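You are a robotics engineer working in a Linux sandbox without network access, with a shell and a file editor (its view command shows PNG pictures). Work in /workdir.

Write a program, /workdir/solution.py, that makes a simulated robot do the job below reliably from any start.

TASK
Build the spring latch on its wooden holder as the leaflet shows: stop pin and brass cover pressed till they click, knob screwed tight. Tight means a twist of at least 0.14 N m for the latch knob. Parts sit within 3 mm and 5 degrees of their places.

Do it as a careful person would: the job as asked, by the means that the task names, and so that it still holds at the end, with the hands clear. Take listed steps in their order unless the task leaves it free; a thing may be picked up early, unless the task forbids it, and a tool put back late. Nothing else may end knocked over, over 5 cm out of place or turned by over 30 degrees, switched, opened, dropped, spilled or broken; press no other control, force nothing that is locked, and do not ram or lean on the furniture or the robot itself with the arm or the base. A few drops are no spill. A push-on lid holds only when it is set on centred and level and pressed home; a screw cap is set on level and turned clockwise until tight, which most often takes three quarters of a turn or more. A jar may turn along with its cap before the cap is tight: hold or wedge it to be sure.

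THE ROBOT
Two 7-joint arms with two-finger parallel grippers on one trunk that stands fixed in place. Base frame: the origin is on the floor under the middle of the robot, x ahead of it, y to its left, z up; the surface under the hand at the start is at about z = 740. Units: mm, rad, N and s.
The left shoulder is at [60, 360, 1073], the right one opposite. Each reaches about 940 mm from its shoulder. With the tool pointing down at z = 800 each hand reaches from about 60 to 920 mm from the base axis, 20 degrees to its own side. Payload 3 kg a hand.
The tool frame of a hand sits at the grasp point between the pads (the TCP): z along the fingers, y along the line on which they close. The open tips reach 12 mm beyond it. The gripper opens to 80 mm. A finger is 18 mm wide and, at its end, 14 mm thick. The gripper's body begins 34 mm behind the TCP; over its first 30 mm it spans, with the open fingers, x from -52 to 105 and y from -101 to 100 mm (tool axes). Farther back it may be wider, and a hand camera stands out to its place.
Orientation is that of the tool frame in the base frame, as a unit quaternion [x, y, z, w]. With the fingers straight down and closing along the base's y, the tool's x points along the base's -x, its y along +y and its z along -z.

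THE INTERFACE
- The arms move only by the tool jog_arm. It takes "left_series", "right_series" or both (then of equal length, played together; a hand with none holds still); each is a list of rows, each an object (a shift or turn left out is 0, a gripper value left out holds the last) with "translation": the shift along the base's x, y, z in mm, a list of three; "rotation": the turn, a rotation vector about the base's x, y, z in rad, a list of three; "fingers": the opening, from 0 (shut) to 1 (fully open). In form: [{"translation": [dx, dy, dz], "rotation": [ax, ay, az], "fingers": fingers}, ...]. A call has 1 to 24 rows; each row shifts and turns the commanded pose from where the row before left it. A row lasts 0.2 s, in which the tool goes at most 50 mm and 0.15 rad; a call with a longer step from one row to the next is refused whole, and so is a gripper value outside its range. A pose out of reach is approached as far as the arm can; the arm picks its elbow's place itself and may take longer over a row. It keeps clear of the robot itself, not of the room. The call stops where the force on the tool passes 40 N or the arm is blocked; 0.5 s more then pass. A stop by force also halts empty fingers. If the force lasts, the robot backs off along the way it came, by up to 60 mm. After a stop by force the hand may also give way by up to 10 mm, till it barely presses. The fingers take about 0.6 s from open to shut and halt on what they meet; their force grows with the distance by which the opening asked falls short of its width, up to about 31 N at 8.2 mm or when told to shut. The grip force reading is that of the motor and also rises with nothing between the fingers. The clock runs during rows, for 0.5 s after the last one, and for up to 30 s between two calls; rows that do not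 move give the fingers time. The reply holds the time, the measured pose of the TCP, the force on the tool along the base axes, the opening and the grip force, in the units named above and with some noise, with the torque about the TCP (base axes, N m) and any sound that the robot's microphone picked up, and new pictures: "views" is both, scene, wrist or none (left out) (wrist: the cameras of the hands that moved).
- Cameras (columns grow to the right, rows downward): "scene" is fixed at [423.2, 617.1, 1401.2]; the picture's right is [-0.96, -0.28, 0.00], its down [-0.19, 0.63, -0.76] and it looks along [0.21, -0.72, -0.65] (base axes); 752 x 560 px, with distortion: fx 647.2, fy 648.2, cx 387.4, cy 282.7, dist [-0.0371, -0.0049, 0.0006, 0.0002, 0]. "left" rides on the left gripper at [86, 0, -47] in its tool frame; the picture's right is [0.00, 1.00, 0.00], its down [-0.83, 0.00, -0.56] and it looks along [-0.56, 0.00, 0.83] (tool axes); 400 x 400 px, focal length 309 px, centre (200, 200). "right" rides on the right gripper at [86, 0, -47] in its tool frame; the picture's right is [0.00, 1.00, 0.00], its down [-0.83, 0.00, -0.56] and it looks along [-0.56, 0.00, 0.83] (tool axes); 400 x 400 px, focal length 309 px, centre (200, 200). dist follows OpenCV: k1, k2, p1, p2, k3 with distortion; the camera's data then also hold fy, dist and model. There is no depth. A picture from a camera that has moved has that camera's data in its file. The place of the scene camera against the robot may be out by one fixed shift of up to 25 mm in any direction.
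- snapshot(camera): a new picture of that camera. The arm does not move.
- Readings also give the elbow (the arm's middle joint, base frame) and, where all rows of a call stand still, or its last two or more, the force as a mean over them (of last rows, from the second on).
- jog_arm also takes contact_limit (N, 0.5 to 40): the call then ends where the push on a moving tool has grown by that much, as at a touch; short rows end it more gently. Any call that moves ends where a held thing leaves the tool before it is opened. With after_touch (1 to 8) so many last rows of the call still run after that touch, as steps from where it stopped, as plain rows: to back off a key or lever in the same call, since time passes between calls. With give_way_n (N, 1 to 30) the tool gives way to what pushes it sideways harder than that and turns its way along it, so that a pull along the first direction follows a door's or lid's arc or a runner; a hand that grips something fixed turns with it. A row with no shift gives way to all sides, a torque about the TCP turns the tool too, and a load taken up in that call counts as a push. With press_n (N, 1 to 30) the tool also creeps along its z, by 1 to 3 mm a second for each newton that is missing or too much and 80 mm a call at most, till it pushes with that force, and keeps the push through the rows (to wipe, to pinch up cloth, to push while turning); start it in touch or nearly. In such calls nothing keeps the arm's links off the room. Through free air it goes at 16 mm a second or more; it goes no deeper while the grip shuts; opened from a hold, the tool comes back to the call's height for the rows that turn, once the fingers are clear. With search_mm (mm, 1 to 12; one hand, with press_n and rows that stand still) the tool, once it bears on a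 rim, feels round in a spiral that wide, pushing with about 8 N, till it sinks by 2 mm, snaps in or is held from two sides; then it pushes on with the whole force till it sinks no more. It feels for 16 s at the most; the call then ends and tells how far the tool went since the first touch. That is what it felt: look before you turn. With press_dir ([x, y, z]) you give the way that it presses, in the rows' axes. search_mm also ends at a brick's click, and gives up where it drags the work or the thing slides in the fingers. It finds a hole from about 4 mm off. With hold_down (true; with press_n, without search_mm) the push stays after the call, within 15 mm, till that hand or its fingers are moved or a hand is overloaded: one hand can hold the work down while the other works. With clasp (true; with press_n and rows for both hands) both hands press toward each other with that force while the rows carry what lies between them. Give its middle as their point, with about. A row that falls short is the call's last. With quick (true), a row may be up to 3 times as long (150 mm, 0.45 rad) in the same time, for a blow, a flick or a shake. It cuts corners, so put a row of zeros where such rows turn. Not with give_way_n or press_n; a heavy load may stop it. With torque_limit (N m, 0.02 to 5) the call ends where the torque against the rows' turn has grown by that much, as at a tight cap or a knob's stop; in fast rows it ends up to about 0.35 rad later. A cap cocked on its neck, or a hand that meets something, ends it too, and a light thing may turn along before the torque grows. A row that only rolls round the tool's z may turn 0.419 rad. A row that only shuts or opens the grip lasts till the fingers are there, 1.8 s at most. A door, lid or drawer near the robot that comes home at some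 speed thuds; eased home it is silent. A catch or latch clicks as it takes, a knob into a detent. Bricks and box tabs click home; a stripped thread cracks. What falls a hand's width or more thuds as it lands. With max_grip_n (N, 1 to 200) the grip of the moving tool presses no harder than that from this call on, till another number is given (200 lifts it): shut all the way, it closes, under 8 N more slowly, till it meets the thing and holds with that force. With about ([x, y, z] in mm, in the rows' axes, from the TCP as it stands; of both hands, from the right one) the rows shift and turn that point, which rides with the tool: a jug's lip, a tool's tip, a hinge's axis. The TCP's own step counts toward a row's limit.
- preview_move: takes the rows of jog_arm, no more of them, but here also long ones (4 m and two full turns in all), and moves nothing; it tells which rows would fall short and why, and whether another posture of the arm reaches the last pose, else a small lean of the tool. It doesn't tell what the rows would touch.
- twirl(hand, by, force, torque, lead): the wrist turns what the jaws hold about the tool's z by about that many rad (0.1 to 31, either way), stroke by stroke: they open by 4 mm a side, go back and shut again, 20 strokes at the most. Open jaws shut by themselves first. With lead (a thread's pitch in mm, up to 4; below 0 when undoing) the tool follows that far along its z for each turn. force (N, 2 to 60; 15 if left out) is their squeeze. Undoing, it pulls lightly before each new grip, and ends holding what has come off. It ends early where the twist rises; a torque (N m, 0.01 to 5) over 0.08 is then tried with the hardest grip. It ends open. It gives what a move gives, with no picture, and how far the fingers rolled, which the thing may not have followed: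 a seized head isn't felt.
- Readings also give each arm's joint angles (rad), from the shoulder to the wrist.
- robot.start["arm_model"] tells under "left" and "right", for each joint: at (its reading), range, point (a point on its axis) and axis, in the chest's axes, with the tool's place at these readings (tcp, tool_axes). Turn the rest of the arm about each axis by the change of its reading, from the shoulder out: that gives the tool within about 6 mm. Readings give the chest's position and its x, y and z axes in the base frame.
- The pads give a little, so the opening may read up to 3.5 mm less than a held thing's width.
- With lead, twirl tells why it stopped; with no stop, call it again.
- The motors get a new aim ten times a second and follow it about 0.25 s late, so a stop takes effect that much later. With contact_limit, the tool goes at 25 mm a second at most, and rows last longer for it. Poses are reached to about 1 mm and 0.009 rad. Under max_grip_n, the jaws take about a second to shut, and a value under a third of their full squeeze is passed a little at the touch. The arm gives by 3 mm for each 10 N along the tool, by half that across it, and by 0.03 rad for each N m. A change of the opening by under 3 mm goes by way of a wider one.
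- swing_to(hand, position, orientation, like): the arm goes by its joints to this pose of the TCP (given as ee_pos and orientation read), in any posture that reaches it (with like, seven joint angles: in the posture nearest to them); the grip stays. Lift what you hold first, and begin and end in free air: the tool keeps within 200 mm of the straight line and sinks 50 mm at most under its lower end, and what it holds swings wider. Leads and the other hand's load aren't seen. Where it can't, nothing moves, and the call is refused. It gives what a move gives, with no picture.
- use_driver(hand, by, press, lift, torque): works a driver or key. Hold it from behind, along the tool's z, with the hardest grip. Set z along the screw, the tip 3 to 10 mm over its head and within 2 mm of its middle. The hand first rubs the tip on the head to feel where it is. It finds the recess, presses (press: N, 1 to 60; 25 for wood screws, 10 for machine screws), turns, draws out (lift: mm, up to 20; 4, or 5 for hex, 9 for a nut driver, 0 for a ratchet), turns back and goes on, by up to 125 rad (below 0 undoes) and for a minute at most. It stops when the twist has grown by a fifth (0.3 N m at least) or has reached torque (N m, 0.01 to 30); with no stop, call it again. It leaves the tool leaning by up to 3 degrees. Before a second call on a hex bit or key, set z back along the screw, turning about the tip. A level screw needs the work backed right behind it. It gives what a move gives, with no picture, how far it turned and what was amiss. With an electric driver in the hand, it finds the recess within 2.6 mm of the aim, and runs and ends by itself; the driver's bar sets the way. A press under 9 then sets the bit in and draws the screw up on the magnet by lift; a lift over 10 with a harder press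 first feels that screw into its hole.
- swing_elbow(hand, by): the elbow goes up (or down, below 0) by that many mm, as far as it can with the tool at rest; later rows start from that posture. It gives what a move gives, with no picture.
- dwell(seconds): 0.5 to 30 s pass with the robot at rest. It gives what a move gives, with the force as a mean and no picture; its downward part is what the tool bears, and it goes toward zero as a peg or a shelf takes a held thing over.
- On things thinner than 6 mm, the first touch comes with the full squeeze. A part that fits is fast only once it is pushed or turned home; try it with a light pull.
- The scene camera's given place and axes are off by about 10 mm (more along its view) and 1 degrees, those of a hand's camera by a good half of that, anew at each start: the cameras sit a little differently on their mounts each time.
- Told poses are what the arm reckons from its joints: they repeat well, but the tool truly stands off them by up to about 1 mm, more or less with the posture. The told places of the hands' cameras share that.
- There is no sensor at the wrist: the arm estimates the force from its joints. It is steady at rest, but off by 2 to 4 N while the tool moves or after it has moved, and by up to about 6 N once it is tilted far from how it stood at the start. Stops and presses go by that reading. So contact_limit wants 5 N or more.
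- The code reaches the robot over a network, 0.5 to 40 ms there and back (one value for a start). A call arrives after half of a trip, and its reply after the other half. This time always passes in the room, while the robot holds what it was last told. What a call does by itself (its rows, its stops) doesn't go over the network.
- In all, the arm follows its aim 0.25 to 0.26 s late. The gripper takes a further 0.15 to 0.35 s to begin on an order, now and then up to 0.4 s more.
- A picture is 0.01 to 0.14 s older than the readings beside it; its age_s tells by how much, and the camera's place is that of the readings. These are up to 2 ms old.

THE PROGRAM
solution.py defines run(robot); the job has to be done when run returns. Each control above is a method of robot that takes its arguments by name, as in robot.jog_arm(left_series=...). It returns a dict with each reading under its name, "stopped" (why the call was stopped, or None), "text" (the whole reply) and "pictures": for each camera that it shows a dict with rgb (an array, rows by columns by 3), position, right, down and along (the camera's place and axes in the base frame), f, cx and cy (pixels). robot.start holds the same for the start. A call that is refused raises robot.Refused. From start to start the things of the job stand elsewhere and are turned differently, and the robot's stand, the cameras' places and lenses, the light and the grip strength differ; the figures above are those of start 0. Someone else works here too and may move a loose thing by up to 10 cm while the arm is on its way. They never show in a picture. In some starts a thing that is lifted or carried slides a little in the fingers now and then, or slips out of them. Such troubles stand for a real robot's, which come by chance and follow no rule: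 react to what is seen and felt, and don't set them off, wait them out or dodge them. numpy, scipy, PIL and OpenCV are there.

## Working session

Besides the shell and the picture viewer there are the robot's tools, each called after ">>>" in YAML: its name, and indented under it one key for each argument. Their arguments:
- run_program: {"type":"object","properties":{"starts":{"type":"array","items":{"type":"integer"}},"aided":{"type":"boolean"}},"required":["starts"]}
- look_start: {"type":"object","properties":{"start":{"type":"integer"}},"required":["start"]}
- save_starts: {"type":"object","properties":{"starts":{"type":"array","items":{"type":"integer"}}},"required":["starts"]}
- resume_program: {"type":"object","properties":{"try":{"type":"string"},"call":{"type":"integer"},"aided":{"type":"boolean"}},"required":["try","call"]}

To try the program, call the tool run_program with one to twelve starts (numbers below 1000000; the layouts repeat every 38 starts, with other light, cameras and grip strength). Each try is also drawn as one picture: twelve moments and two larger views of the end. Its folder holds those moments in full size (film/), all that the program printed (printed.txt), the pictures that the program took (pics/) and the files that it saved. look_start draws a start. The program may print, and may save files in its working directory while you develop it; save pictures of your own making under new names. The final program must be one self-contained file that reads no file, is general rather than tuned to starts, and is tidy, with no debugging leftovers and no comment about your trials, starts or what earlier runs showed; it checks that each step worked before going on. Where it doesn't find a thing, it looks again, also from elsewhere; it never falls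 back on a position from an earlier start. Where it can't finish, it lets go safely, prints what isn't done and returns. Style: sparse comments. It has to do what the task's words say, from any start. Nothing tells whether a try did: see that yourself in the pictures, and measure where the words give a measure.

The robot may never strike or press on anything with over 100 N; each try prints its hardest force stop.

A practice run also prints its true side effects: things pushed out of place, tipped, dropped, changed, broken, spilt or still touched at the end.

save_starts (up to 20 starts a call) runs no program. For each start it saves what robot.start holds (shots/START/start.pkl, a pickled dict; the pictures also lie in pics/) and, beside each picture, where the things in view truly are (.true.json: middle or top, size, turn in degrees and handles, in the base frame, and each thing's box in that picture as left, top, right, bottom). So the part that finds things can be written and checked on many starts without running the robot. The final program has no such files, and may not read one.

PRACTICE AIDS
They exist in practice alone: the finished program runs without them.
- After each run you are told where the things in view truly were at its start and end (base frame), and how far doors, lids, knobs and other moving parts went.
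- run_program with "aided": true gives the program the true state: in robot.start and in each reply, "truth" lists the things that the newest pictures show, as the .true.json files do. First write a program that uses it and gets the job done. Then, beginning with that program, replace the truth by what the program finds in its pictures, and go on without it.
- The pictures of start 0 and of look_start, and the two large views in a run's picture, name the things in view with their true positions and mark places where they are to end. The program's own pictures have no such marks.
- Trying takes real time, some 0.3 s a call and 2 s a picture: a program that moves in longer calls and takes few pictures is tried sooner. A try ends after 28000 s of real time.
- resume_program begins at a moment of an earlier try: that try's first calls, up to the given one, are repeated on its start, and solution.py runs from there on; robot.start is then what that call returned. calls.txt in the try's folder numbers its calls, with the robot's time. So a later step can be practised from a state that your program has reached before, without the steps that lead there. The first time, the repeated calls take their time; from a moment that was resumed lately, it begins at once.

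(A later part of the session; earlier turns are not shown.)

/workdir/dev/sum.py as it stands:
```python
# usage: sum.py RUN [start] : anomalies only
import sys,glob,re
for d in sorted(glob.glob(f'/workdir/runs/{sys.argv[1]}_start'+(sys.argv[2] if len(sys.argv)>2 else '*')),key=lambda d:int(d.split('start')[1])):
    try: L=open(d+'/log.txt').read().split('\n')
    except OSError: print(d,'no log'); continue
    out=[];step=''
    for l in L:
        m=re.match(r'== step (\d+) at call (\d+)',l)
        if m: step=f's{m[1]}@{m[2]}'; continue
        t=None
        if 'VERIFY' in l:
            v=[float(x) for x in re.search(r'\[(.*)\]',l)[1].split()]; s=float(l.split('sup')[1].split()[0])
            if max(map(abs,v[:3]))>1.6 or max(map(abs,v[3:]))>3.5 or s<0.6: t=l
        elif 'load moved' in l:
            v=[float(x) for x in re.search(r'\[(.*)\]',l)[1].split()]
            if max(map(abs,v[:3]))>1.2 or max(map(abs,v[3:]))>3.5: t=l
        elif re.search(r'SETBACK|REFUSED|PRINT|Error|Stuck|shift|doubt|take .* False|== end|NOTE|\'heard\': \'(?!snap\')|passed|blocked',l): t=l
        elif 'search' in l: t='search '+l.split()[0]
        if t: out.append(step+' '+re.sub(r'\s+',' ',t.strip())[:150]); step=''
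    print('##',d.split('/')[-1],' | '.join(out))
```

>>> run_program:
  starts: [1,3,5,6,7,8]

```text
start 1: the program ran to its end; ended at 347 s after 238 calls; force stops 0; side effects: none; picture: runs/034_start1/film.png
truly, at the start (base frame, mm): latch plate middle [784.0, 175.0, 749.0], turned -27.0 degrees; nylon guide middle [671.0, -25.0, 753.0], turned 85.0 degrees; nylon guide middle [561.0, -55.0, 753.0], turned -88.0 degrees; coil spring middle [655.0, 92.0, 751.0], turned 180.0 degrees; latch bar middle [635.0, 207.0, 746.0], turned -96.0 degrees; brass cover middle [735.0, -96.0, 754.0], turned -151.0 degrees; latch knob middle [823.0, -90.0, 760.0], turned -79.0 degrees; stop pin middle [540.0, -187.0, 750.0], turned 12.0 degrees; knob board middle [620.0, -165.0, 749.0], turned -90.0 degrees; nylon wheel middle [598.0, 400.0, 749.0], turned -90.0 degrees; rubber buffer middle [690.0, 399.0, 769.0], turned -90.0 degrees; rubber buffer middle [690.0, 451.0, 769.0], turned -90.0 degrees; axle washer middle [740.0, 399.0, 770.0], turned -90.0 degrees; nylon wheel middle [590.0, 495.0, 749.0], turned -90.0 degrees; axle washer middle [740.0, 451.0, 770.0], turned -90.0 degrees; brass bush middle [790.0, 399.0, 773.0], turned -90.0 degrees
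truly, at the end (base frame, mm): latch plate middle [755.0, 31.0, 769.0], turned -90.0 degrees; nylon guide middle [755.0, -12.0, 776.0], turned 90.0 degrees; nylon guide middle [755.0, 73.0, 776.0], turned -90.0 degrees; coil spring middle [656.0, 90.0, 751.0], turned 177.0 degrees; latch bar middle [635.0, 207.0, 746.0], turned -96.0 degrees; brass cover middle [735.0, -96.0, 754.0], turned -151.0 degrees; latch knob middle [823.0, -90.0, 760.0], turned -79.0 degrees; stop pin middle [540.0, -187.0, 750.0], turned 12.0 degrees; knob board middle [620.0, -165.0, 749.0], turned -90.0 degrees; nylon wheel middle [598.0, 400.0, 749.0], turned -90.0 degrees; brass bush middle [790.0, 399.0, 773.0], turned -90.0 degrees; axle board middle [765.0, 425.0, 756.0], turned -90.0 degrees; axle bolt middle [840.0, 399.0, 765.0], turned -70.0 degrees; leaflet middle [1024.0, 92.0, 873.0], turned -85.0 degrees; axle bolt middle [840.0, 451.0, 765.0], turned -90.0 degrees
ion.py", line 1551, in run
    raise Stuck("too many setbacks")
<run_path>.Stuck: too many setbacks

start 3: the program ran to its end; ended at 340 s after 229 calls; force stops 0; side effects: none; picture: runs/034_start3/film.png
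truly, at the start (base frame, mm): latch plate middle [706.0, 158.0, 749.0], turned -106.0 degrees; nylon guide middle [574.0, 128.0, 753.0], turned 89.0 degrees; nylon guide middle [535.0, 61.0, 753.0], turned 79.0 degrees; coil spring middle [766.0, 277.0, 751.0], turned 160.0 degrees; latch bar middle [472.0, 172.0, 746.0], turned -90.0 degrees; brass cover middle [489.0, 15.0, 754.0], turned -4.0 degrees; latch knob middle [715.0, -82.0, 760.0], turned -170.0 degrees; stop pin middle [507.0, 142.0, 750.0], turned 46.0 degrees; rubber buffer middle [590.0, 349.0, 769.0], turned -90.0 degrees; nylon wheel middle [498.0, 350.0, 749.0], turned -90.0 degrees; rubber buffer middle [590.0, 401.0, 769.0], turned -90.0 degrees; axle washer middle [640.0, 349.0, 770.0], turned -90.0 degrees; axle washer middle [640.0, 401.0, 770.0], turned -90.0 degrees; knob board middle [520.0, -215.0, 749.0], turned -90.0 degrees; brass bush middle [690.0, 349.0, 773.0], turned -90.0 degrees; nylon wheel middle [490.0, 445.0, 749.0], turned -90.0 degrees
truly, at the end (base frame, mm): coil spring middle [769.0, 276.0, 751.0], turned 161.0 degrees; latch bar middle [472.0, 172.0, 746.0], turned -90.0 degrees; brass cover middle [489.0, 15.0, 754.0], turned -4.0 degrees; latch knob middle [715.0, -82.0, 760.0], turned -170.0 degrees; stop pin middle [507.0, 142.0, 750.0], turned 46.0 degrees; axle board middle [665.0, 375.0, 756.0], turned -90.0 degrees; leaflet middle [916.0, 25.0, 873.0], turned -90.0 degrees; nylon wheel middle [498.0, 350.0, 749.0], turned -90.0 degrees; knob board middle [520.0, -215.0, 749.0], turned -90.0 degrees; nylon wheel middle [490.0, 445.0, 749.0], turned -90.0 degrees; leaflet middle [914.0, 600.0, 873.0], turned -90.0 degrees
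ion.py", line 1551, in run
    raise Stuck("too many setbacks")
<run_path>.Stuck: too many setbacks

start 5: the program ran to its end; ended at 356 s after 241 calls; force stops 0; side effects: none; picture: runs/034_start5/film.png
truly, at the start (base frame, mm): latch plate middle [722.0, 49.0, 749.0], turned -94.0 degrees; nylon guide middle [420.0, 22.0, 753.0], turned -137.0 degrees; nylon guide middle [424.0, -110.0, 753.0], turned 6.0 degrees; coil spring middle [451.0, 77.0, 751.0], turned 3.0 degrees; latch bar middle [670.0, -246.0, 746.0], turned -119.0 degrees; brass cover middle [541.0, -76.0, 754.0], turned -98.0 degrees; latch knob middle [582.0, -318.0, 760.0], turned 118.0 degrees; stop pin middle [665.0, -385.0, 750.0], turned -151.0 degrees; knob board middle [520.0, -315.0, 749.0], turned -90.0 degrees; rubber buffer middle [590.0, 249.0, 769.0], turned -90.0 degrees; nylon wheel middle [498.0, 250.0, 749.0], turned -90.0 degrees; axle washer middle [640.0, 249.0, 770.0], turned -90.0 degrees; rubber buffer middle [590.0, 301.0, 769.0], turned -90.0 degrees; brass bush middle [690.0, 249.0, 773.0], turned -90.0 degrees; axle washer middle [640.0, 301.0, 770.0], turned -90.0 degrees; axle board middle [665.0, 275.0, 756.0], turned -90.0 degrees
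truly, at the end (base frame, mm): latch plate middle [655.0, -119.0, 769.0], turned -90.0 degrees; nylon guide middle [655.0, -77.0, 776.0], turned -90.0 degrees; nylon guide middle [655.0, -162.0, 776.0], turned 90.0 degrees; coil spring middle [450.0, 76.0, 751.0], turned 2.0 degrees; latch bar middle [670.0, -246.0, 746.0], turned -119.0 degrees; latch knob middle [582.0, -318.0, 760.0], turned 118.0 degrees; stop pin middle [665.0, -385.0, 750.0], turned -151.0 degrees; nylon wheel middle [498.0, 250.0, 749.0], turned -90.0 degrees; rubber buffer middle [590.0, 249.0, 769.0], turned -90.0 degrees; axle washer middle [640.0, 249.0, 770.0], turned -90.0 degrees; rubber buffer middle [590.0, 301.0, 769.0], turned -90.0 degrees; knob board middle [520.0, -315.0, 749.0], turned -90.0 degrees; nylon wheel middle [490.0, 345.0, 749.0], turned -90.0 degrees; axle board middle [665.0, 275.0, 756.0], turned -90.0 degrees; axle washer middle [640.0, 301.0, 770.0], turned -90.0 degrees; brass bush middle [690.0, 249.0, 773.0], turned -90.0 degrees
ion.py", line 1551, in run
    raise Stuck("too many setbacks")
<run_path>.Stuck: too many setbacks

start 6: the program ran to its end; ended at 602 s after 388 calls; force stops 0; side effects: none; picture: runs/034_start6/film.png
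truly, at the start (base frame, mm): latch plate middle [664.0, 232.0, 749.0], turned 161.0 degrees; nylon guide middle [628.0, 50.0, 753.0], turned 105.0 degrees; nylon guide middle [414.0, 191.0, 753.0], turned -150.0 degrees; coil spring middle [553.0, 175.0, 751.0], turned 84.0 degrees; latch bar middle [663.0, 129.0, 746.0], turned 167.0 degrees; brass cover middle [695.0, -178.0, 754.0], turned -164.0 degrees; latch knob middle [616.0, -261.0, 760.0], turned 130.0 degrees; stop pin middle [411.0, 77.0, 750.0], turned -93.0 degrees; rubber buffer middle [540.0, 349.0, 769.0], turned -90.0 degrees; axle washer middle [590.0, 349.0, 770.0], turned -90.0 degrees; rubber buffer middle [540.0, 401.0, 769.0], turned -90.0 degrees; nylon wheel middle [448.0, 350.0, 749.0], turned -90.0 degrees; axle washer middle [590.0, 401.0, 770.0], turned -90.0 degrees; brass bush middle [640.0, 349.0, 773.0], turned -90.0 degrees; brass bush middle [640.0, 401.0, 773.0], turned -90.0 degrees; axle board middle [615.0, 375.0, 756.0], turned -90.0 degrees
truly, at the end (base frame, mm): latch plate middle [605.0, -20.0, 769.0], turned -90.0 degrees; nylon guide middle [628.0, 50.0, 753.0], turned 105.0 degrees; nylon guide middle [604.0, 22.0, 776.0], turned 90.0 degrees; coil spring middle [553.0, 175.0, 751.0], turned 84.0 degrees; latch bar middle [646.0, 174.0, 746.0], turned 27.0 degrees; brass cover middle [695.0, -178.0, 754.0], turned -164.0 degrees; latch knob middle [616.0, -261.0, 760.0], turned 130.0 degrees; stop pin middle [411.0, 77.0, 750.0], turned -93.0 degrees; brass bush middle [640.0, 349.0, 773.0], turned -90.0 degrees; axle washer middle [590.0, 349.0, 770.0], turned -90.0 degrees; axle board middle [615.0, 375.0, 756.0], turned -90.0 degrees; brass bush middle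 [640.0, 401.0, 773.0], turned -90.0 degrees; rubber buffer middle [540.0, 349.0, 769.0], turned -90.0 degrees; axle washer middle [590.0, 401.0, 770.0], turned -90.0 degrees; leaflet middle [883.0, -13.0, 873.0], turned -87.0 degrees; rubber buffer middle [540.0, 401.0, 769.0], turned -90.0 degrees
ion.py", line 1551, in run
    raise Stuck("too many setbacks")
<run_path>.Stuck: too many setbacks

start 7: the program ran to its end; ended at 248 s after 122 calls; force stops 0; side effects: none; picture: runs/034_start7/film.png
truly, at the start (base frame, mm): latch plate middle [734.0, 159.0, 749.0], turned 17.0 degrees; nylon guide middle [496.0, 25.0, 753.0], turned -66.0 degrees; nylon guide middle [489.0, 209.0, 753.0], turned -133.0 degrees; coil spring middle [567.0, 70.0, 751.0], turned 102.0 degrees; latch bar middle [623.0, 264.0, 746.0], turned -80.0 degrees; brass cover middle [702.0, -140.0, 754.0], turned -32.0 degrees; latch knob middle [526.0, -71.0, 760.0], turned -63.0 degrees; stop pin middle [612.0, -239.0, 750.0], turned 132.0 degrees; rubber buffer middle [640.0, 399.0, 769.0], turned -90.0 degrees; axle washer middle [690.0, 399.0, 770.0], turned -90.0 degrees; nylon wheel middle [548.0, 400.0, 749.0], turned -90.0 degrees; rubber buffer middle [640.0, 451.0, 769.0], turned -90.0 degrees; axle washer middle [690.0, 451.0, 770.0], turned -90.0 degrees; brass bush middle [740.0, 399.0, 773.0], turned -90.0 degrees; axle board middle [715.0, 425.0, 756.0], turned -90.0 degrees; brass bush middle [740.0, 451.0, 773.0], turned -90.0 degrees
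truly, at the end (base frame, mm): latch plate middle [704.0, 30.0, 769.0], turned -90.0 degrees; nylon guide middle [705.0, -12.0, 776.0], turned -90.0 degrees; coil spring middle [567.0, 70.0, 751.0], turned 102.0 degrees; latch bar middle [623.0, 264.0, 746.0], turned -80.0 degrees; brass cover middle [702.0, -140.0, 754.0], turned -32.0 degrees; latch knob middle [526.0, -71.0, 760.0], turned -63.0 degrees; stop pin middle [612.0, -239.0, 750.0], turned 132.0 degrees; knob board middle [570.0, -165.0, 749.0], turned -90.0 degrees; rubber buffer middle [640.0, 399.0, 769.0], turned -90.0 degrees; axle washer middle [690.0, 399.0, 770.0], turned -90.0 degrees; brass bush middle [740.0, 399.0, 773.0], turned -90.0 degrees; rubber buffer middle [640.0, 451.0, 769.0], turned -90.0 degrees; axle board middle [715.0, 425.0, 756.0], turned -90.0 degrees; leaflet middle [962.0, 14.0, 873.0], turned -91.0 degrees; axle bolt middle [790.0, 399.0, 765.0], turned -70.0 degrees; axle washer middle [690.0, 451.0, 770.0], turned -90.0 degrees
ch
    raise Stuck(f"the {thing.kind.name} wasn't found")
<run_path>.Stuck: the spring wasn't found

start 8: the program ran to its end; ended at 288 s after 142 calls; force stops 0; side effects: none; picture: runs/034_start8/film.png
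truly, at the start (base frame, mm): latch plate middle [736.0, 143.0, 749.0], turned 103.0 degrees; nylon guide middle [463.0, 153.0, 753.0], turned -145.0 degrees; nylon guide middle [461.0, 84.0, 753.0], turned -122.0 degrees; coil spring middle [599.0, 234.0, 751.0], turned 116.0 degrees; latch bar middle [576.0, 47.0, 746.0], turned -136.0 degrees; brass cover middle [695.0, -163.0, 754.0], turned 64.0 degrees; latch knob middle [470.0, -48.0, 760.0], turned -95.0 degrees; stop pin middle [575.0, -88.0, 750.0], turned -170.0 degrees; knob board middle [520.0, -215.0, 749.0], turned -90.0 degrees; axle washer middle [640.0, 349.0, 770.0], turned -90.0 degrees; rubber buffer middle [590.0, 349.0, 769.0], turned -90.0 degrees; brass bush middle [690.0, 349.0, 773.0], turned -90.0 degrees; axle bolt middle [740.0, 349.0, 765.0], turned -70.0 degrees; axle washer middle [640.0, 401.0, 770.0], turned -90.0 degrees; rubber buffer middle [590.0, 401.0, 769.0], turned -90.0 degrees; brass bush middle [690.0, 401.0, 773.0], turned -90.0 degrees
truly, at the end (base frame, mm): coil spring middle [599.0, 234.0, 751.0], turned 116.0 degrees; latch bar middle [576.0, 47.0, 746.0], turned -136.0 degrees; brass cover middle [695.0, -163.0, 754.0], turned 64.0 degrees; latch knob middle [470.0, -48.0, 760.0], turned -95.0 degrees; stop pin middle [575.0, -88.0, 750.0], turned -170.0 degrees; rubber buffer middle [590.0, 349.0, 769.0], turned -90.0 degrees; axle washer middle [640.0, 349.0, 770.0], turned -90.0 degrees; brass bush middle [690.0, 349.0, 773.0], turned -90.0 degrees; axle board middle [665.0, 375.0, 756.0], turned -90.0 degrees; nylon wheel middle [498.0, 350.0, 749.0], turned -90.0 degrees; rubber buffer middle [590.0, 401.0, 769.0], turned -90.0 degrees; axle washer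 middle [640.0, 401.0, 770.0], turned -90.0 degrees; axle bolt middle [740.0, 349.0, 765.0], turned -70.0 degrees; brass bush middle [690.0, 401.0, 773.0], turned -90.0 degrees; axle bolt middle [740.0, 401.0, 765.0], turned -90.0 degrees; nylon wheel middle [490.0, 445.0, 749.0], turned -90.0 degrees
ch
    raise Stuck(f"the {thing.kind.name} wasn't found")
<run_path>.Stuck: the spring wasn't found
```

```bash
cd /workdir; python dev/sum.py 034
```

```text
## 034_start1 s2@42 search #66 | s4@93 SETBACK #120 the spring didn't go in | s4@127 SETBACK #158 the spring didn't go in | s4@165 SETBACK #193 the spring didn't go in | s4@200 SETBACK #231 the spring didn't go in |  raise Stuck("too many setbacks") |  <run_path>.Stuck: too many setbacks |  == end call 238 clock 346.9 cpu 50
## 034_start3 s4@100 v35 load moved [ 1.5 0.3 -0.8 0. 1.8 0.1] rate 0.75 |  SETBACK #127 the spring didn't go in | s4@134 v41 load moved [ 1.6 0.1 -1.2 0. 3. 0.5] rate 0.74 |  SETBACK #159 the spring didn't go in |  v43 load moved [-0.7 -0. -1.6 -0. -4.9 0.1] rate 0.62 | s4@166 v47 load moved [ 1.3 -0.1 -0.8 0. 2.6 -0.6] rate 0.63 |  SETBACK #188 the spring didn't go in | s4@195 v53 load moved [ 1.9 0.1 -1.5 0. 3.3 -0.3] rate 0.73 |  SETBACK #222 the spring didn't go in |  raise Stuck("too many setbacks") |  <run_path>.Stuck: too many setbacks |  == end call 229 clock 340.2 cpu 42
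## 034_start5 s3@68 search #93 | s4@96 SETBACK #128 the spring didn't go in | s4@135 SETBACK #163 the spring didn't go in |  v43 load moved [ 0.6 0.1 1.8 0. -2.6 -0.1] rate 0.72 | s4@170 SETBACK #201 the spring didn't go in | s4@208 SETBACK #234 the spring didn't go in |  v55 load moved [-1.4 0.1 2. -0. 0.7 -0.1] rate 0.65 |  raise Stuck("too many setbacks") |  <run_path>.Stuck: too many setbacks |  == end call 241 clock 355.8 cpu 41
## 034_start6 s1@18 v17 load moved [-0.2 0. 4.4 -0.1 0.3 0.1] rate 0.91 | s2@46 v23 load moved [ 0.7 0.1 3.3 -0.1 0.6 -0.1] rate 0.75 |  search #70 | s3@73 shift guide False [628.7 49.8 753. ] |  shift guide False [628.7 49.8 753. ] |  shift bar True [653.5 164.5 746. ] |  shift guide False [628.7 49.8 753. ] |  shift guide False [628.7 49.8 753. ] |  SETBACK #116 the bar slipped out of the fingers |  SETBACK #117 the left arm was stopped on its way | s3@118 shift guide False [628.7 49.8 753. ] |  shift guide False [628.7 49.8 753. ] |  shift bar True [653.5 164.5 746. ] |  shift guide False [628.7 49.8 753. ] |  shift guide False [628.7 49.8 753. ] |  shift bar True [653.5 164.5 746. ] |  shift guide False [628.7 49.8 753. ] |  shift guide False [628.7 49.8 753. ] |  shift bar True [653.5 164.5 746. ] |  shift guide False [628.7 49.8 753. ] |  shift guide False [628.7 49.8 753. ] |  v63 load moved [ 5.9 0.1 -1.2 0. -2.2 -0.3] rate 0.24 |  shift bar True [653.5 164.5 746. ] |  shift guide False [628.7 49.8 753. ] |  shift guide False [628.7 49.8 753. ] |  shift bar True [653.5 164.5 746. ] |  SETBACK #232 the guide couldn't be taken | s3@234 shift guide False [628.7 49.8 753. ] |  shift guide False [628.7 49.8 753. ] |  shift bar True [653.5 164.5 746. ] |  shift guide False [628.7 49.8 753. ] |  shift guide False [628.7 49.8 753. ] |  shift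 bar True [653.5 164.5 746. ] |  shift guide False [628.7 49.8 753. ] |  shift guide False [628.7 49.8 753. ] |  shift bar True [653.5 164.5 746. ] |  shift guide False [628.7 49.8 753. ] |  shift guide False [628.7 49.8 753. ] |  shift bar True [653.5 164.5 746. ] |  shift guide False [628.7 49.8 753. ] |  shift guide False [628.7 49.8 753. ] |  shift bar True [653.5 164.5 746. ] |  SETBACK #345 the guide couldn't be taken | s3@347 shift guide False [628.7 49.8 753. ] |  shift guide False [628.7 49.8 753. ] |  shift bar True [653.5 164.5 746. ] |  shift guide False [628.7 49.8 753. ] |  shift guide False [628.7 49.8 753. ] |  SETBACK #386 the bar slipped out of the fingers |  SETBACK #387 the left arm was stopped on its way |  raise Stuck("too many setbacks") |  <run_path>.Stuck: too many setbacks |  == end call 388 clock 601.6 cpu 89
## 034_start7 s2@46 search #70 | s4@96 search self.search(thing) |  search File |  raise Stuck(f"the {thing.kind.name} wasn't found") |  <run_path>.Stuck: the spring wasn't found |  == end call 122 clock 247.6 cpu 55
## 034_start8 s3@74 search #97 | s4@101 take spring False moved [1.3 0.4 0. 0.4] rates [0.31] |  search self.search(thing) |  search File |  raise Stuck(f"the {thing.kind.name} wasn't found") |  <run_path>.Stuck: the spring wasn't found |  == end call 142 clock 288.0 cpu 52
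```

```bash
cd /workdir && for s in 1 3 5; do awk '/== step 4/{n++} n==1' runs/034_start$s/log.txt | cut -c1-170 | grep -v "holder moved"; done; awk '/== step 4/,/== step 5/' runs/026_start0/log.txt | cut -c1-150| grep "#"
```

```text
== step 4 at call 93 clock 174.1
  plan spring [654.9  92.5 751. ] tilt 0 (2.4, 'left', 'lean', array([ 0., -0.]), array([0.1, 0.1]), 'yaw', 0, -90, 'open', 33.6, 'at', array([-0.,  0.,  4.]), 'to', arra
      #102 jog_a l {'contac': 7} [-61.5 -98.8  14.3] F [-0.5 -1.6  0.1] w 33.1  
      #103 jog_a l {'max_gr': 60} [-61.4 -98.8  14.3] F [-0.6 -1.1 -0. ] w 21.2  
    take spring True moved [ 1.1 -0.6 -0.  -0.5] rates [0.62, 0.61]
    v35 load moved [ 0.3 -0.1 -0.3 -0.   1.1 -0.4] rate 0.56
    v36 load moved [ 0.  0. -0. -0. -0. -0.] rate 0.37
    hover leave [-0.5 -0.2 37.7]
      #115 jog_a l {'contac': 5} [-0.7 -0.1 43.7] F [-0.8  0.4 -0.4] w 21.2  
      #116 jog_a l {'contac': 6} [-9.7 -0.9 43. ] F [ 1.   0.  -0.8] w 21.2   the force on the tool changed
      #120 jog_a l {'contac': 7} [-8.  -0.9 42.7] F [ 0.4 -0.3  1.2] w 21.2   the force on the tool changed
  SETBACK #120 the spring didn't go in
      #124 jog_a l {'contac': 6} [-61.1 -98.1  14.4] F [-0.1 -0.8  1. ] w 21.2   the force on the tool changed
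== step 4 at call 100 clock 180.0
  plan spring [766.4 278.4 751. ] tilt 0 (5.6, 'left', 'lean', array([ 4.4, 11.2]), array([12.1, -0.1]), 'yaw', -21, -90, 'open', 27.6, 'at', array([6.2, 0. , 7.4]), 'to'
      #109 jog_a l {'contac': 7} [-294.3  118.9   16. ] F [-0.7 -1.6  1.7] w 27.2  
      #110 jog_a l {'max_gr': 60} [-294.3  118.9   15.9] F [-1.7 -1.2  1.8] w 21.2  
    take spring True moved [ 2.  -0.2 -0.   2.2] rates [0.54, 0.57]
    v35 load moved [ 1.5  0.3 -0.8  0.   1.8  0.1] rate 0.75
    v36 load moved [ 0.  -0.2 -0.3 -0.   1.1  0.3] rate 0.62
    hover leave [ 3.5  0.2 39.8]
      #124 jog_a l {'contac': 5} [ 3.8 -0.1 45.2] F [-1.5 -2.1  0.9] w 21.2  
      #125 jog_a l {'contac': 6} [-5.3 -0.4 46. ] F [ 0.5 -0.8  0.1] w 21.2   the force on the tool changed
      #127 jog_a l {'contac': 7} [-3.9 -0.3 44.2] F [-0.  -0.6  3.8] w 21.2   the force on the tool changed
  SETBACK #127 the spring didn't go in
    v37 load moved [-0.8  0.5  0.6  0.  -0.1 -1. ] rate 0.58
      #131 jog_a l {'contac': 6} [-295.4  119.2   17.4] F [-1.5 -1.5  0.3] w 21.2   the force on the tool changed
== step 4 at call 96 clock 181.7
  plan spring [452.5  77.6 751. ] tilt 0 (2.1, 'left', 'lean', array([ 0., -0.]), array([ 0.1, -0.1]), 'yaw', 3, -90, 'open', 33.6, 'at', array([-0.,  0.,  4.]), 'to', ar
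      #105 jog_a l {'contac': 7} [-197.9 -201.8   14.6] F [ 0.1 -0.9 -0.1] w 34.2  
      #106 jog_a l {'max_gr': 60} [-197.5 -202.7   14.9] F [-0.1 -1.4 -0.6] w 21.4  
    take spring True moved [ 0.5 -0.1 -0.  -0.4] rates [0.56, 0.59]
    v35 load moved [ 0.2  0.  -0.2  0.   0.8 -0.1] rate 0.66
    v36 load moved [-1.1  0.2 -0.7 -0.  -2.6 -0.5] rate 0.48
    hover leave [-2.3 -0.7 38.1]
      #121 jog_a l {'contac': 5} [-2.4 -0.2 43.8] F [ 1.3  0.2 -0.3] w 21.4  
      #122 jog_a l {'contac': 6} [-9.8 -1.2 44.5] F [1.2 0.4 0.2] w 21.4   the force on the tool changed
      #128 jog_a l {'contac': 7} [-8.6 -1.1 42.7] F [ 0.5 -0.2 -0.6] w 21.4   the force on the tool changed
  SETBACK #128 the spring didn't go in
      #132 jog_a l {'contac': 6} [-196.9 -203.    15.5] F [ 0.7  0.5 -0.4] w 21.4   the force on the tool changed
      #129 jog_a r {'contac': 7} [ 16.  126.5  19.5] F [ 1.2  0.6 -0.7] w 34.0  
      #130 jog_a r {'max_gr': 60} [ 16.  126.5  19.4] F [ 1.1  0.9 -0.3] w 21.4  
      #140 jog_a r {'contac': 5} [-5.2  0.4 49. ] F [ 0.4 -0.3  0.3] w 21.4  
      #141 jog_a r {'contac': 6} [-14.8   0.9  48.4] F [ 1.3 -0.1 -0.2] w 21.4   the force on the tool changed
      #147 jog_a r {'contac': 7} [-13.4   1.8  45.7] F [ 0.9 -0.4  0.3] w 21.4   the force on the tool changed
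```

```bash
cd /workdir && wc -l src/*.py dev/*.py && ls runs | tail -20
```

```text
   170 src/a_geom.py
   123 src/b_parts.py
   396 src/c_vision.py
   169 src/d_arm.py
   140 src/e_plan.py
   154 src/f_job.py
   401 src/g_job.py
    36 dev/base.py
    38 dev/base2.py
    16 dev/build.py
    11 dev/crop.py
    15 dev/e1.py
    15 dev/e2.py
    26 dev/e3.py
    25 dev/e4.py
    15 dev/e5.py
    15 dev/e6.py
     6 dev/ed.py
    37 dev/f1.py
    26 dev/f2.py
    23 dev/f3.py
    19 dev/f4.py
    96 dev/hook.py
    13 dev/lay.py
    43 dev/lib.py
    19 dev/m1.py
    52 dev/m2.py
    18 dev/m3.py
    16 dev/m4.py
    26 dev/m5.py
    83 dev/met.py
    18 dev/mont.py
    27 dev/prof.py
    19 dev/show.py
    20 dev/sum.py
    12 dev/t1.py
     8 dev/t1b.py
    19 dev/t2.py
    16 dev/t3.py
     8 dev/t4.py
    27 dev/t5.py
    10 dev/t6.py
    20 dev/watch.py
    13 dev/x.py
  2459 total
022_start54
023_start54
024_start54
025_start18
025_start25
025_start31
026_start0
027_start0
028_start0
029_start0
030_start0
031_start0
032_start0
033_start0
034_start1
034_start3
034_start5
034_start6
034_start7
034_start8
```

```bash
cd /workdir && cat src/a_geom.py src/b_parts.py
```

```text
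import copy
import itertools
from collections import namedtuple
from functools import cached_property, lru_cache

import cv2
import numpy as np
from scipy.spatial.transform import Rotation

TABLE = 740.0
inv = np.linalg.inv
norm = np.linalg.norm


# ---------------------------------------------------------------- geometry

def move(x=0.0, y=0.0, z=0.0):
    T = np.eye(4)
    T[:3, 3] = x, y, z
    return T


def turn(x=0.0, y=0.0, z=0.0):
    """Turn by a rotation vector given in degrees."""
    T = np.eye(4)
    T[:3, :3] = cv2.Rodrigues(np.radians([x, y, z]))[0]
    return T


def nudge(d):
    return move(*d[:3]) @ turn(*d[3:6])


def about(point, T):
    return move(*point) @ T @ move(*-np.asarray(point, float))


def apply(T, P):
    return np.asarray(P, float) @ T[:3, :3].T + T[:3, 3]


def rotvec(T):
    return np.degrees(Rotation.from_matrix(T[:3, :3]).as_rotvec())


def yaw_of(T):
    return np.degrees(np.arctan2(T[1, 0], T[0, 0]))


def wrap(angle):
    return (angle + 180) % 360 - 180


def unit(v):
    return v / (norm(v, axis=-1, keepdims=True) + 1e-12)


def mirrored(solids, xs=(1, -1), ys=(1, -1)):
    return [np.array(s) * (x, y, 1) for s in solids for x in xs for y in ys]


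def box(x0, x1, y0, y1, z0, z1):
    return np.array([[(x0, y0, z), (x1, y0, z), (x1, y1, z), (x0, y1, z)] for z in (z0, z1)], float)


def level(x0, x1, y0, y1, z):
    return box(x0, x1, y0, y1, z, z)[0]


def square(x, y, z, mid=0.0):
    """A rectangle across the x axis, with half sides y and z, centred at height mid."""
    return np.array([(x, -y, mid - z), (x, y, mid - z), (x, y, mid + z), (x, -y, mid + z)], float)


def circle(r, z, x=0.0, y=0.0, n=24):
    a = np.arange(n) * 2 * np.pi / n
    return np.c_[x + r * np.cos(a), y + r * np.sin(a), np.full(n, float(z))]


def lathe(profile, x=0.0, y=0.0, n=24):
    return np.array([circle(r, z, x, y, n) for r, z in profile])


class Shape:
    """Convex solids, each a stack of rings, and marks: (ring, outward normal) drawn on a face."""

    def __init__(self, solids, marks=(), step=2.0, creases=True):
        self.solids = [np.array(s, float) for s in solids]
        edges, planes, self.first = [], [], []
        for rings in self.solids:
            mid = rings.mean((0, 1))
            ahead = np.roll(rings, -1, 1)
            side = unit(np.cross(ahead[1:] - rings[:-1], rings[1:] - ahead[:-1]))
            side *= np.sign((side * (rings[1:] + ahead[:-1] - 2 * mid)).sum(-1, keepdims=True))
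            caps = [unit(np.cross(r - r.mean(0), a - r.mean(0)).sum(0)) for r, a in zip(rings[[0, -1]], ahead[[0, -1]])]
            caps = [c * np.sign(c @ (r[0] - mid)) for c, r in zip(caps, rings[[0, -1]])]
            n = rings.shape[1]
            faces = np.concatenate([np.tile(caps[0], (1, n, 1)), side, np.tile(caps[1], (1, n, 1))])
            edges.append(np.stack([rings, ahead, faces[:-1], faces[1:]], 2).reshape(-1, 4, 3))
            edges.append(np.stack([rings[:-1], rings[1:], side, np.roll(side, 1, 1)], 2).reshape(-1, 4, 3))
            normals = np.vstack([side.reshape(-1, 3), caps])
            self.first.append(len(planes))
            planes.extend(np.c_[normals, -(rings.reshape(-1, 3) @ normals.T).max(0)])
        self.planes = np.array(planes)
        edges = np.concatenate(edges)
        sharp = ((edges[:, 2] * edges[:, 3]).sum(1) < 0.9) & creases
        for ring, normal in marks:
            ring = np.array(ring, float)
            normal = np.tile(normal, (len(ring), 1))
            edges = np.concatenate([edges, np.stack([ring, np.roll(ring, -1, 0), normal, normal], 1)])
        is_mark = np.arange(len(edges)) >= len(sharp)
        sharp = np.r_[sharp, np.ones(len(edges) - len(sharp), bool)]
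        length = norm(edges[:, 1] - edges[:, 0], axis=1)
        count = np.maximum(1, np.round(length / step)).astype(int)
        index = np.repeat(np.arange(len(edges)), count)
        part = np.concatenate([(np.arange(c) + 0.5) / c for c in count])
        a, b, self.n1, self.n2 = edges[index].transpose(1, 0, 2)
        self.points, self.tangents = a + (b - a) * part[:, None], unit(b - a)
        self.sharp, self.is_mark, self.length = sharp[index], is_mark[index], (length / count)[index]
        self.corners = np.vstack([s.reshape(-1, 3) for s in self.solids])
        self.centre = (self.corners.min(0) + self.corners.max(0)) / 2
        self.radius = norm(self.corners - self.centre, axis=1).max()

    def hides(self, P, eye, grow=-0.05):
        """Which of the points P are hidden from eye by this shape (all in its own frame)."""
        at = P @ self.planes[:, :3].T + self.planes[:, 3] - grow
        rate = (eye - P) @ self.planes[:, :3].T
        t = -at / np.where(np.abs(rate) < 1e-9, 1e-9, rate)
        enter = np.maximum.reduceat(np.where(rate <= -1e-9, t, 0), self.first, 1)
        leave = np.minimum.reduceat(np.where(rate > -1e-9, t, 1), self.first, 1)
        return (np.maximum(enter, 0) < np.minimum(leave, 1)).any(1)

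    def distance(self, P):
        """A lower bound of the distance from the points P to the shape; below 0 inside."""
        return np.maximum.reduceat(P @ self.planes[:, :3].T + self.planes[:, 3], self.first, 1).min(1)

    def seen(self, eye):
        """The edge points that show from eye, and which of them lie on an outline."""
        ray = unit(eye - self.points)
        f1, f2 = (ray * self.n1).sum(1), (ray * self.n2).sum(1)
        outline = (f1 > 0) != (f2 > 0)
        index = np.flatnonzero(outline | (self.sharp & (np.minimum(f1, f2) > 0.1)))
        lifted = self.points[index] + 0.15 * unit(self.n1[index] + self.n2[index])
        index = index[~self.hides(lifted, eye)]
        return index, outline[index]

    @lru_cache(maxsize=None)
    def template(self, azimuth, elevation):
        """Points on edges, their tangents, points inside and points just outside, seen from that direction."""
        ray = apply(turn(z=azimuth) @ turn(y=-elevation), (1, 0, 0))
        eye = self.centre + 300 * ray
        index, outline = self.seen(eye)
        out = self.n1[index] + self.n2[index]
        out = unit(out - np.outer(out @ ray, ray))
        weight = self.length[index] * norm(np.cross(self.tangents[index], ray), axis=1) * np.where(outline, 1, 0.5)

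        def spread(points, weights, n):
            total = np.cumsum(weights + 1e-9)
            return points[np.searchsorted(total, (np.arange(n) + 0.5) / n * total[-1])]

        def covered(points):
            return self.hides(2 * points - eye, eye)

        points = self.points[index]
        inside = points + (self.centre - points) * (np.arange(len(index)) % 4 / 5)[:, None] - 2 * out
        outside = points + 4.5 * out
        chosen = spread(index, weight, 60)
        return np.vstack([self.points[chosen], self.points[chosen] + self.tangents[chosen],
                          spread(inside, weight * covered(inside), 30),
                          spread(outside, weight * ~covered(outside), 30)]).astype(np.float32)


# ---------------------------------------------------------------- the things

UP = (0, 0, 1)
DOWN = turn(y=180)
ALONG_X = turn(y=90)
FLIP = turn(z=180)


class Kind:
    """A sort of thing: its shape, what it is made of, its turns onto itself and the ways it can lie."""

    def __init__(self, name, shape, material, twins=(np.eye(4),), rests=()):
        self.name, self.shape, self.material, self.twins = name, shape, material, list(twins)
        self.rests, self.grips = [self.resting(R) for R in (np.eye(4), *rests)], []
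        self.round, self.plain, self.screen = len(self.twins) > 8, 0.45, shape

    def resting(self, R):
        corners = apply(R, self.shape.corners)
        return move(*-apply(R, self.shape.centre)[:2], -corners[:, 2].min()) @ R

    def yaws(self, rest, step):
        period = next((a for a in (15, 90, 180) if self.alike(rest, turn(z=a) @ rest)), 360)
        return np.arange(0, period, step)

    def alike(self, a, b, degrees=1.0):
        return any(norm(rotvec(inv(a @ twin) @ b)) < degrees for twin in self.twins)

    def hold(self, spot, width, leans, across=0, cost=0.0, depths=(0, 4, 7.5)):
        """Adds grips (cost, tool in the thing's frame, width) on a spot, closing along y turned by across degrees."""
        sides = (0,) if self.alike(np.eye(4), FLIP) else (0, 180)
        for side, lean, depth, edge in itertools.product(sides, leans, depths, (0, 4.5, -4.5)):
            if lean or not edge:
                tool = move(*spot) @ turn(z=across + side) @ DOWN @ turn(y=lean) @ move(edge, 0, -depth)
                self.grips.append((cost + 0.1 * depth + 0.1 * abs(edge), tool, width))


def round_about(axis):
    return [turn(**{axis: angle}) for angle in range(0, 360, 15)]


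def post_rings():
    return [level(33.7, 50.3, 13.5, y, z) for y, z in ((16.4, 3), (16.4, 15.1), (14.5, 18.8))]


HOLDER = Kind("wooden holder", Shape(
    [box(-59.6, 59.6, -41.9, 41.9, 0, 18.2)]
    + [lathe([(3, 18.2), (3, 23), (1.5, 27.3)], s * 38, s * 28, 16) for s in (1, -1)]
    + mirrored([box(-11.5, 11.5, 41.9, 63.6, 0, 3), lathe([(4.5, 3), (4.5, 5.9)], 0, 54.2, 16)], xs=(1,))), "wood",
    [np.eye(4), FLIP])
PLATE = Kind("plate", Shape(
    [box(-55, 55, -35, 35, 0, 3), box(-29.7, 11, -11.9, 11.9, 3, 4.7), box(14.7, 17.3, -7.9, 7.9, 3, 7.5)]
    + mirrored([box(-29.7, 11, 11.9, 14.1, 3, 10.8)], xs=(1,))
    + mirrored([post_rings(), box(33.7, 35.55, 9.1, 13.5, 3, 18.8), box(48.5, 50.3, 9.1, 13.5, 3, 18.8),
                box(50.8, 53.9, 16.5, 20.9, 3, 7.9)]),
    [(circle(3.65, 3, x, y, 16), UP) for x in (38, -38) for y in (28, -28)]), "dark")
GUIDE = Kind("guide", Shape(
    [[square(-6, 12.1, 12.1), square(-5, 13, 13), square(5, 13, 13), square(6, 12.1, 12.1)]],
    [(square(s * 6, 8.1, 8.1), (s, 0, 0)) for s in (1, -1)], step=1.5), "nylon",
    [turn(x=a) @ F for a in (0, 90, 180, 270) for F in (np.eye(4), FLIP)], [ALONG_X])
SPRING = Kind("spring", Shape([apply(ALONG_X, lathe([(11, -23), (11, 23)]))], step=1.5), "coils",
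              [R @ F for R in round_about("x") for F in (np.eye(4), FLIP)], [ALONG_X])
BAR = Kind("bar", Shape(
    [[square(-80, 3.2, 3.2), square(-75.4, 6, 6), square(71.7, 6, 6), square(80, 3.2, 3.2)]],
    [(circle(r, 6 * s, x, 0, 16), (0, 0, s)) for x, r in ((-67.9, 3.2), (17.4, 3.45)) for s in (1, -1)]), "steel",
    [np.eye(4), turn(x=180)], [turn(x=90)])
PIN = Kind("stop pin", Shape([lathe([(6.9, 6.2), (6.9, 18.4), (5.4, 20)]), lathe([(1.7, 0), (2.55, 1.5), (2.55, 6.2)], n=16)],
                             step=1), "brass", round_about("z"), [ALONG_X, turn(y=180)])
COVER = Kind("cover", Shape(
    [box(-50, 50, -18.8, 18.8, 26, 28)] + mirrored([box(-50, 50, 16.8, 18.8, 0, 26)], xs=(1,)),
    [(level(-4.2, 33.8, -7.2, 7.2, 28), UP)]), "brass", rests=[turn(x=90), turn(x=-90), turn(x=180)])
KNOB = Kind("knob", Shape([lathe([(5.9, 20.1), (13.8, 24.3), (13.8, 34.6), (9, 38.6), (0.5, 40)], n=32),
                           lathe([(5.9, 5.9), (5.9, 20.1)]), lathe([(0.5, 0), (2.7, 1.8), (2.7, 5.9)], n=16)],
                          step=1, creases=False), "dark", round_about("z"), [turn(y=66), ALONG_X, turn(y=178)])
BOARD = Kind("knob board", Shape([box(-50, 50, -28, 28, 0, 18)],
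                                 [(circle(6.7, 18, -24.2), UP), (circle(3.45, 18, 26.1), UP)]), "wood")
LEAFLET = Kind("leaflet", Shape([[level(-210, 210, 0, 3, 0), level(-210, 210, 135, 138, 265)]], step=6), "paper")
NEIGHBOUR = Shape([box(330, 780, 45, 300, 0, 44), [level(770, 1000, 105, 300, 0), level(900, 1000, 105, 300, 265)]], step=10)
WORK_ROOM = Shape([box(-100, 100, -75, 75, 0, 60), box(0, 235, -35, 35, 0, 60)], step=10)
LEFT_SIDE = Shape([[level(-400, 15, -300, 300, 60), level(-400, 75, -300, 300, 400)]], step=30)
RIGHT_SIDE = Shape([box(0, 400, -300, 300, 60, 400)], step=30)
SOCKET = move(26.1, 0, 12.1)
BAR_PLACE, KNOB_PLACE = move(5.2, 0, 16), move(17.4, 0, 0.1)
SPRING.plain = 0.33
COVER.screen = Shape([box(-50, -4.2, -18.8, 18.8, 26, 28), box(33.8, 50, -18.8, 18.8, 26, 28)]
                     + mirrored([box(-50, 50, 7.2, 18.8, 26, 28), COVER.shape.solids[1]], xs=(1,)))

LEANS = (0, 12, -12, 22, -22, 32, -32)
STEEP = LEANS + (40, -40, 45, -45, 90, -90)
ANY = STEEP + tuple(s * a for a in (52, 66, 78, 105, 120, 135, 143, 150, 165) for s in (1, -1)) + (180,)
PLATE.hold((-2, 0, 8.3), 28.3, LEANS, depths=(7.5, 9))
GUIDE.hold((0, 0, 8.5), 25.5, STEEP, depths=(4, 7.5))
GUIDE.hold((0, 0, 8.5), 11.7, LEANS, across=90, cost=0.6, depths=(7.5,))
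SPRING.hold((0, 0, 0), 21.6, STEEP, depths=(4, 8.5))
SPRING.hold((0, 0, 0), 45.5, STEEP, across=90, cost=3, depths=(4, 7.5))
for x, cost in ((60, 0), (0, 1), (30, 1.5), (-30, 1.5), (-60, 2)):
    BAR.hold((x, 0, 0), 11.8, LEANS, cost=cost, depths=(7.5, 9))
for x in (0, 18, -18, 36, -36):
    COVER.hold((x, 0, 20), 37.5, LEANS, cost=abs(x) / 18)
PIN.hold((0, 0, 13), 13.5, ANY)
KNOB.hold((0, 0, 29.3), 27.6, ANY)


@lru_cache(maxsize=None)
def hand(width):
    """The room that the gripper takes up, in the tool frame."""
    w = width / 2
    finger = [box(-8.8, 8.8, w, w + 14.3, -6, 12.3),
              [level(-9, 9, w + a, w + b, z) for a, b, z in ((8, 15, -6), (12, 27, -21), (12, 27, -36))]]
    return Shape(mirrored(finger, xs=(1,)) + [box(-33, 33, -101, 101, -110, -35), box(-53, 0, -50, 50, -200, -43),
                                               box(0, 99, -45, 45, -120, -48), box(0, 53, -50, 50, -200, -120)], step=4)


@lru_cache(maxsize=None)
def fingers(width):
    """Both fingers in the tool frame."""
    def finger(near, far):
        return [level(-x, x, width / 2 + a, width / 2 + b, z) for x, a, b, z in zip((6.1, 8.8, 8.8), near, far, (11.7, 9, -5.7))]

    pad, back = finger((0, 0, 0), (9.3, 9.1, 8.1)), finger((9.3, 9.1, 8.1), (13.6, 13.8, 14.6))
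    shank = [back[-1]] + [level(-8.8, 8.8, width / 2 + 15, width / 2 + 26, z) for z in (-20.8, -36)]
    return Shape(mirrored([pad, back, shank[:2], shank[1:]], xs=(1,)), step=1.5)
```

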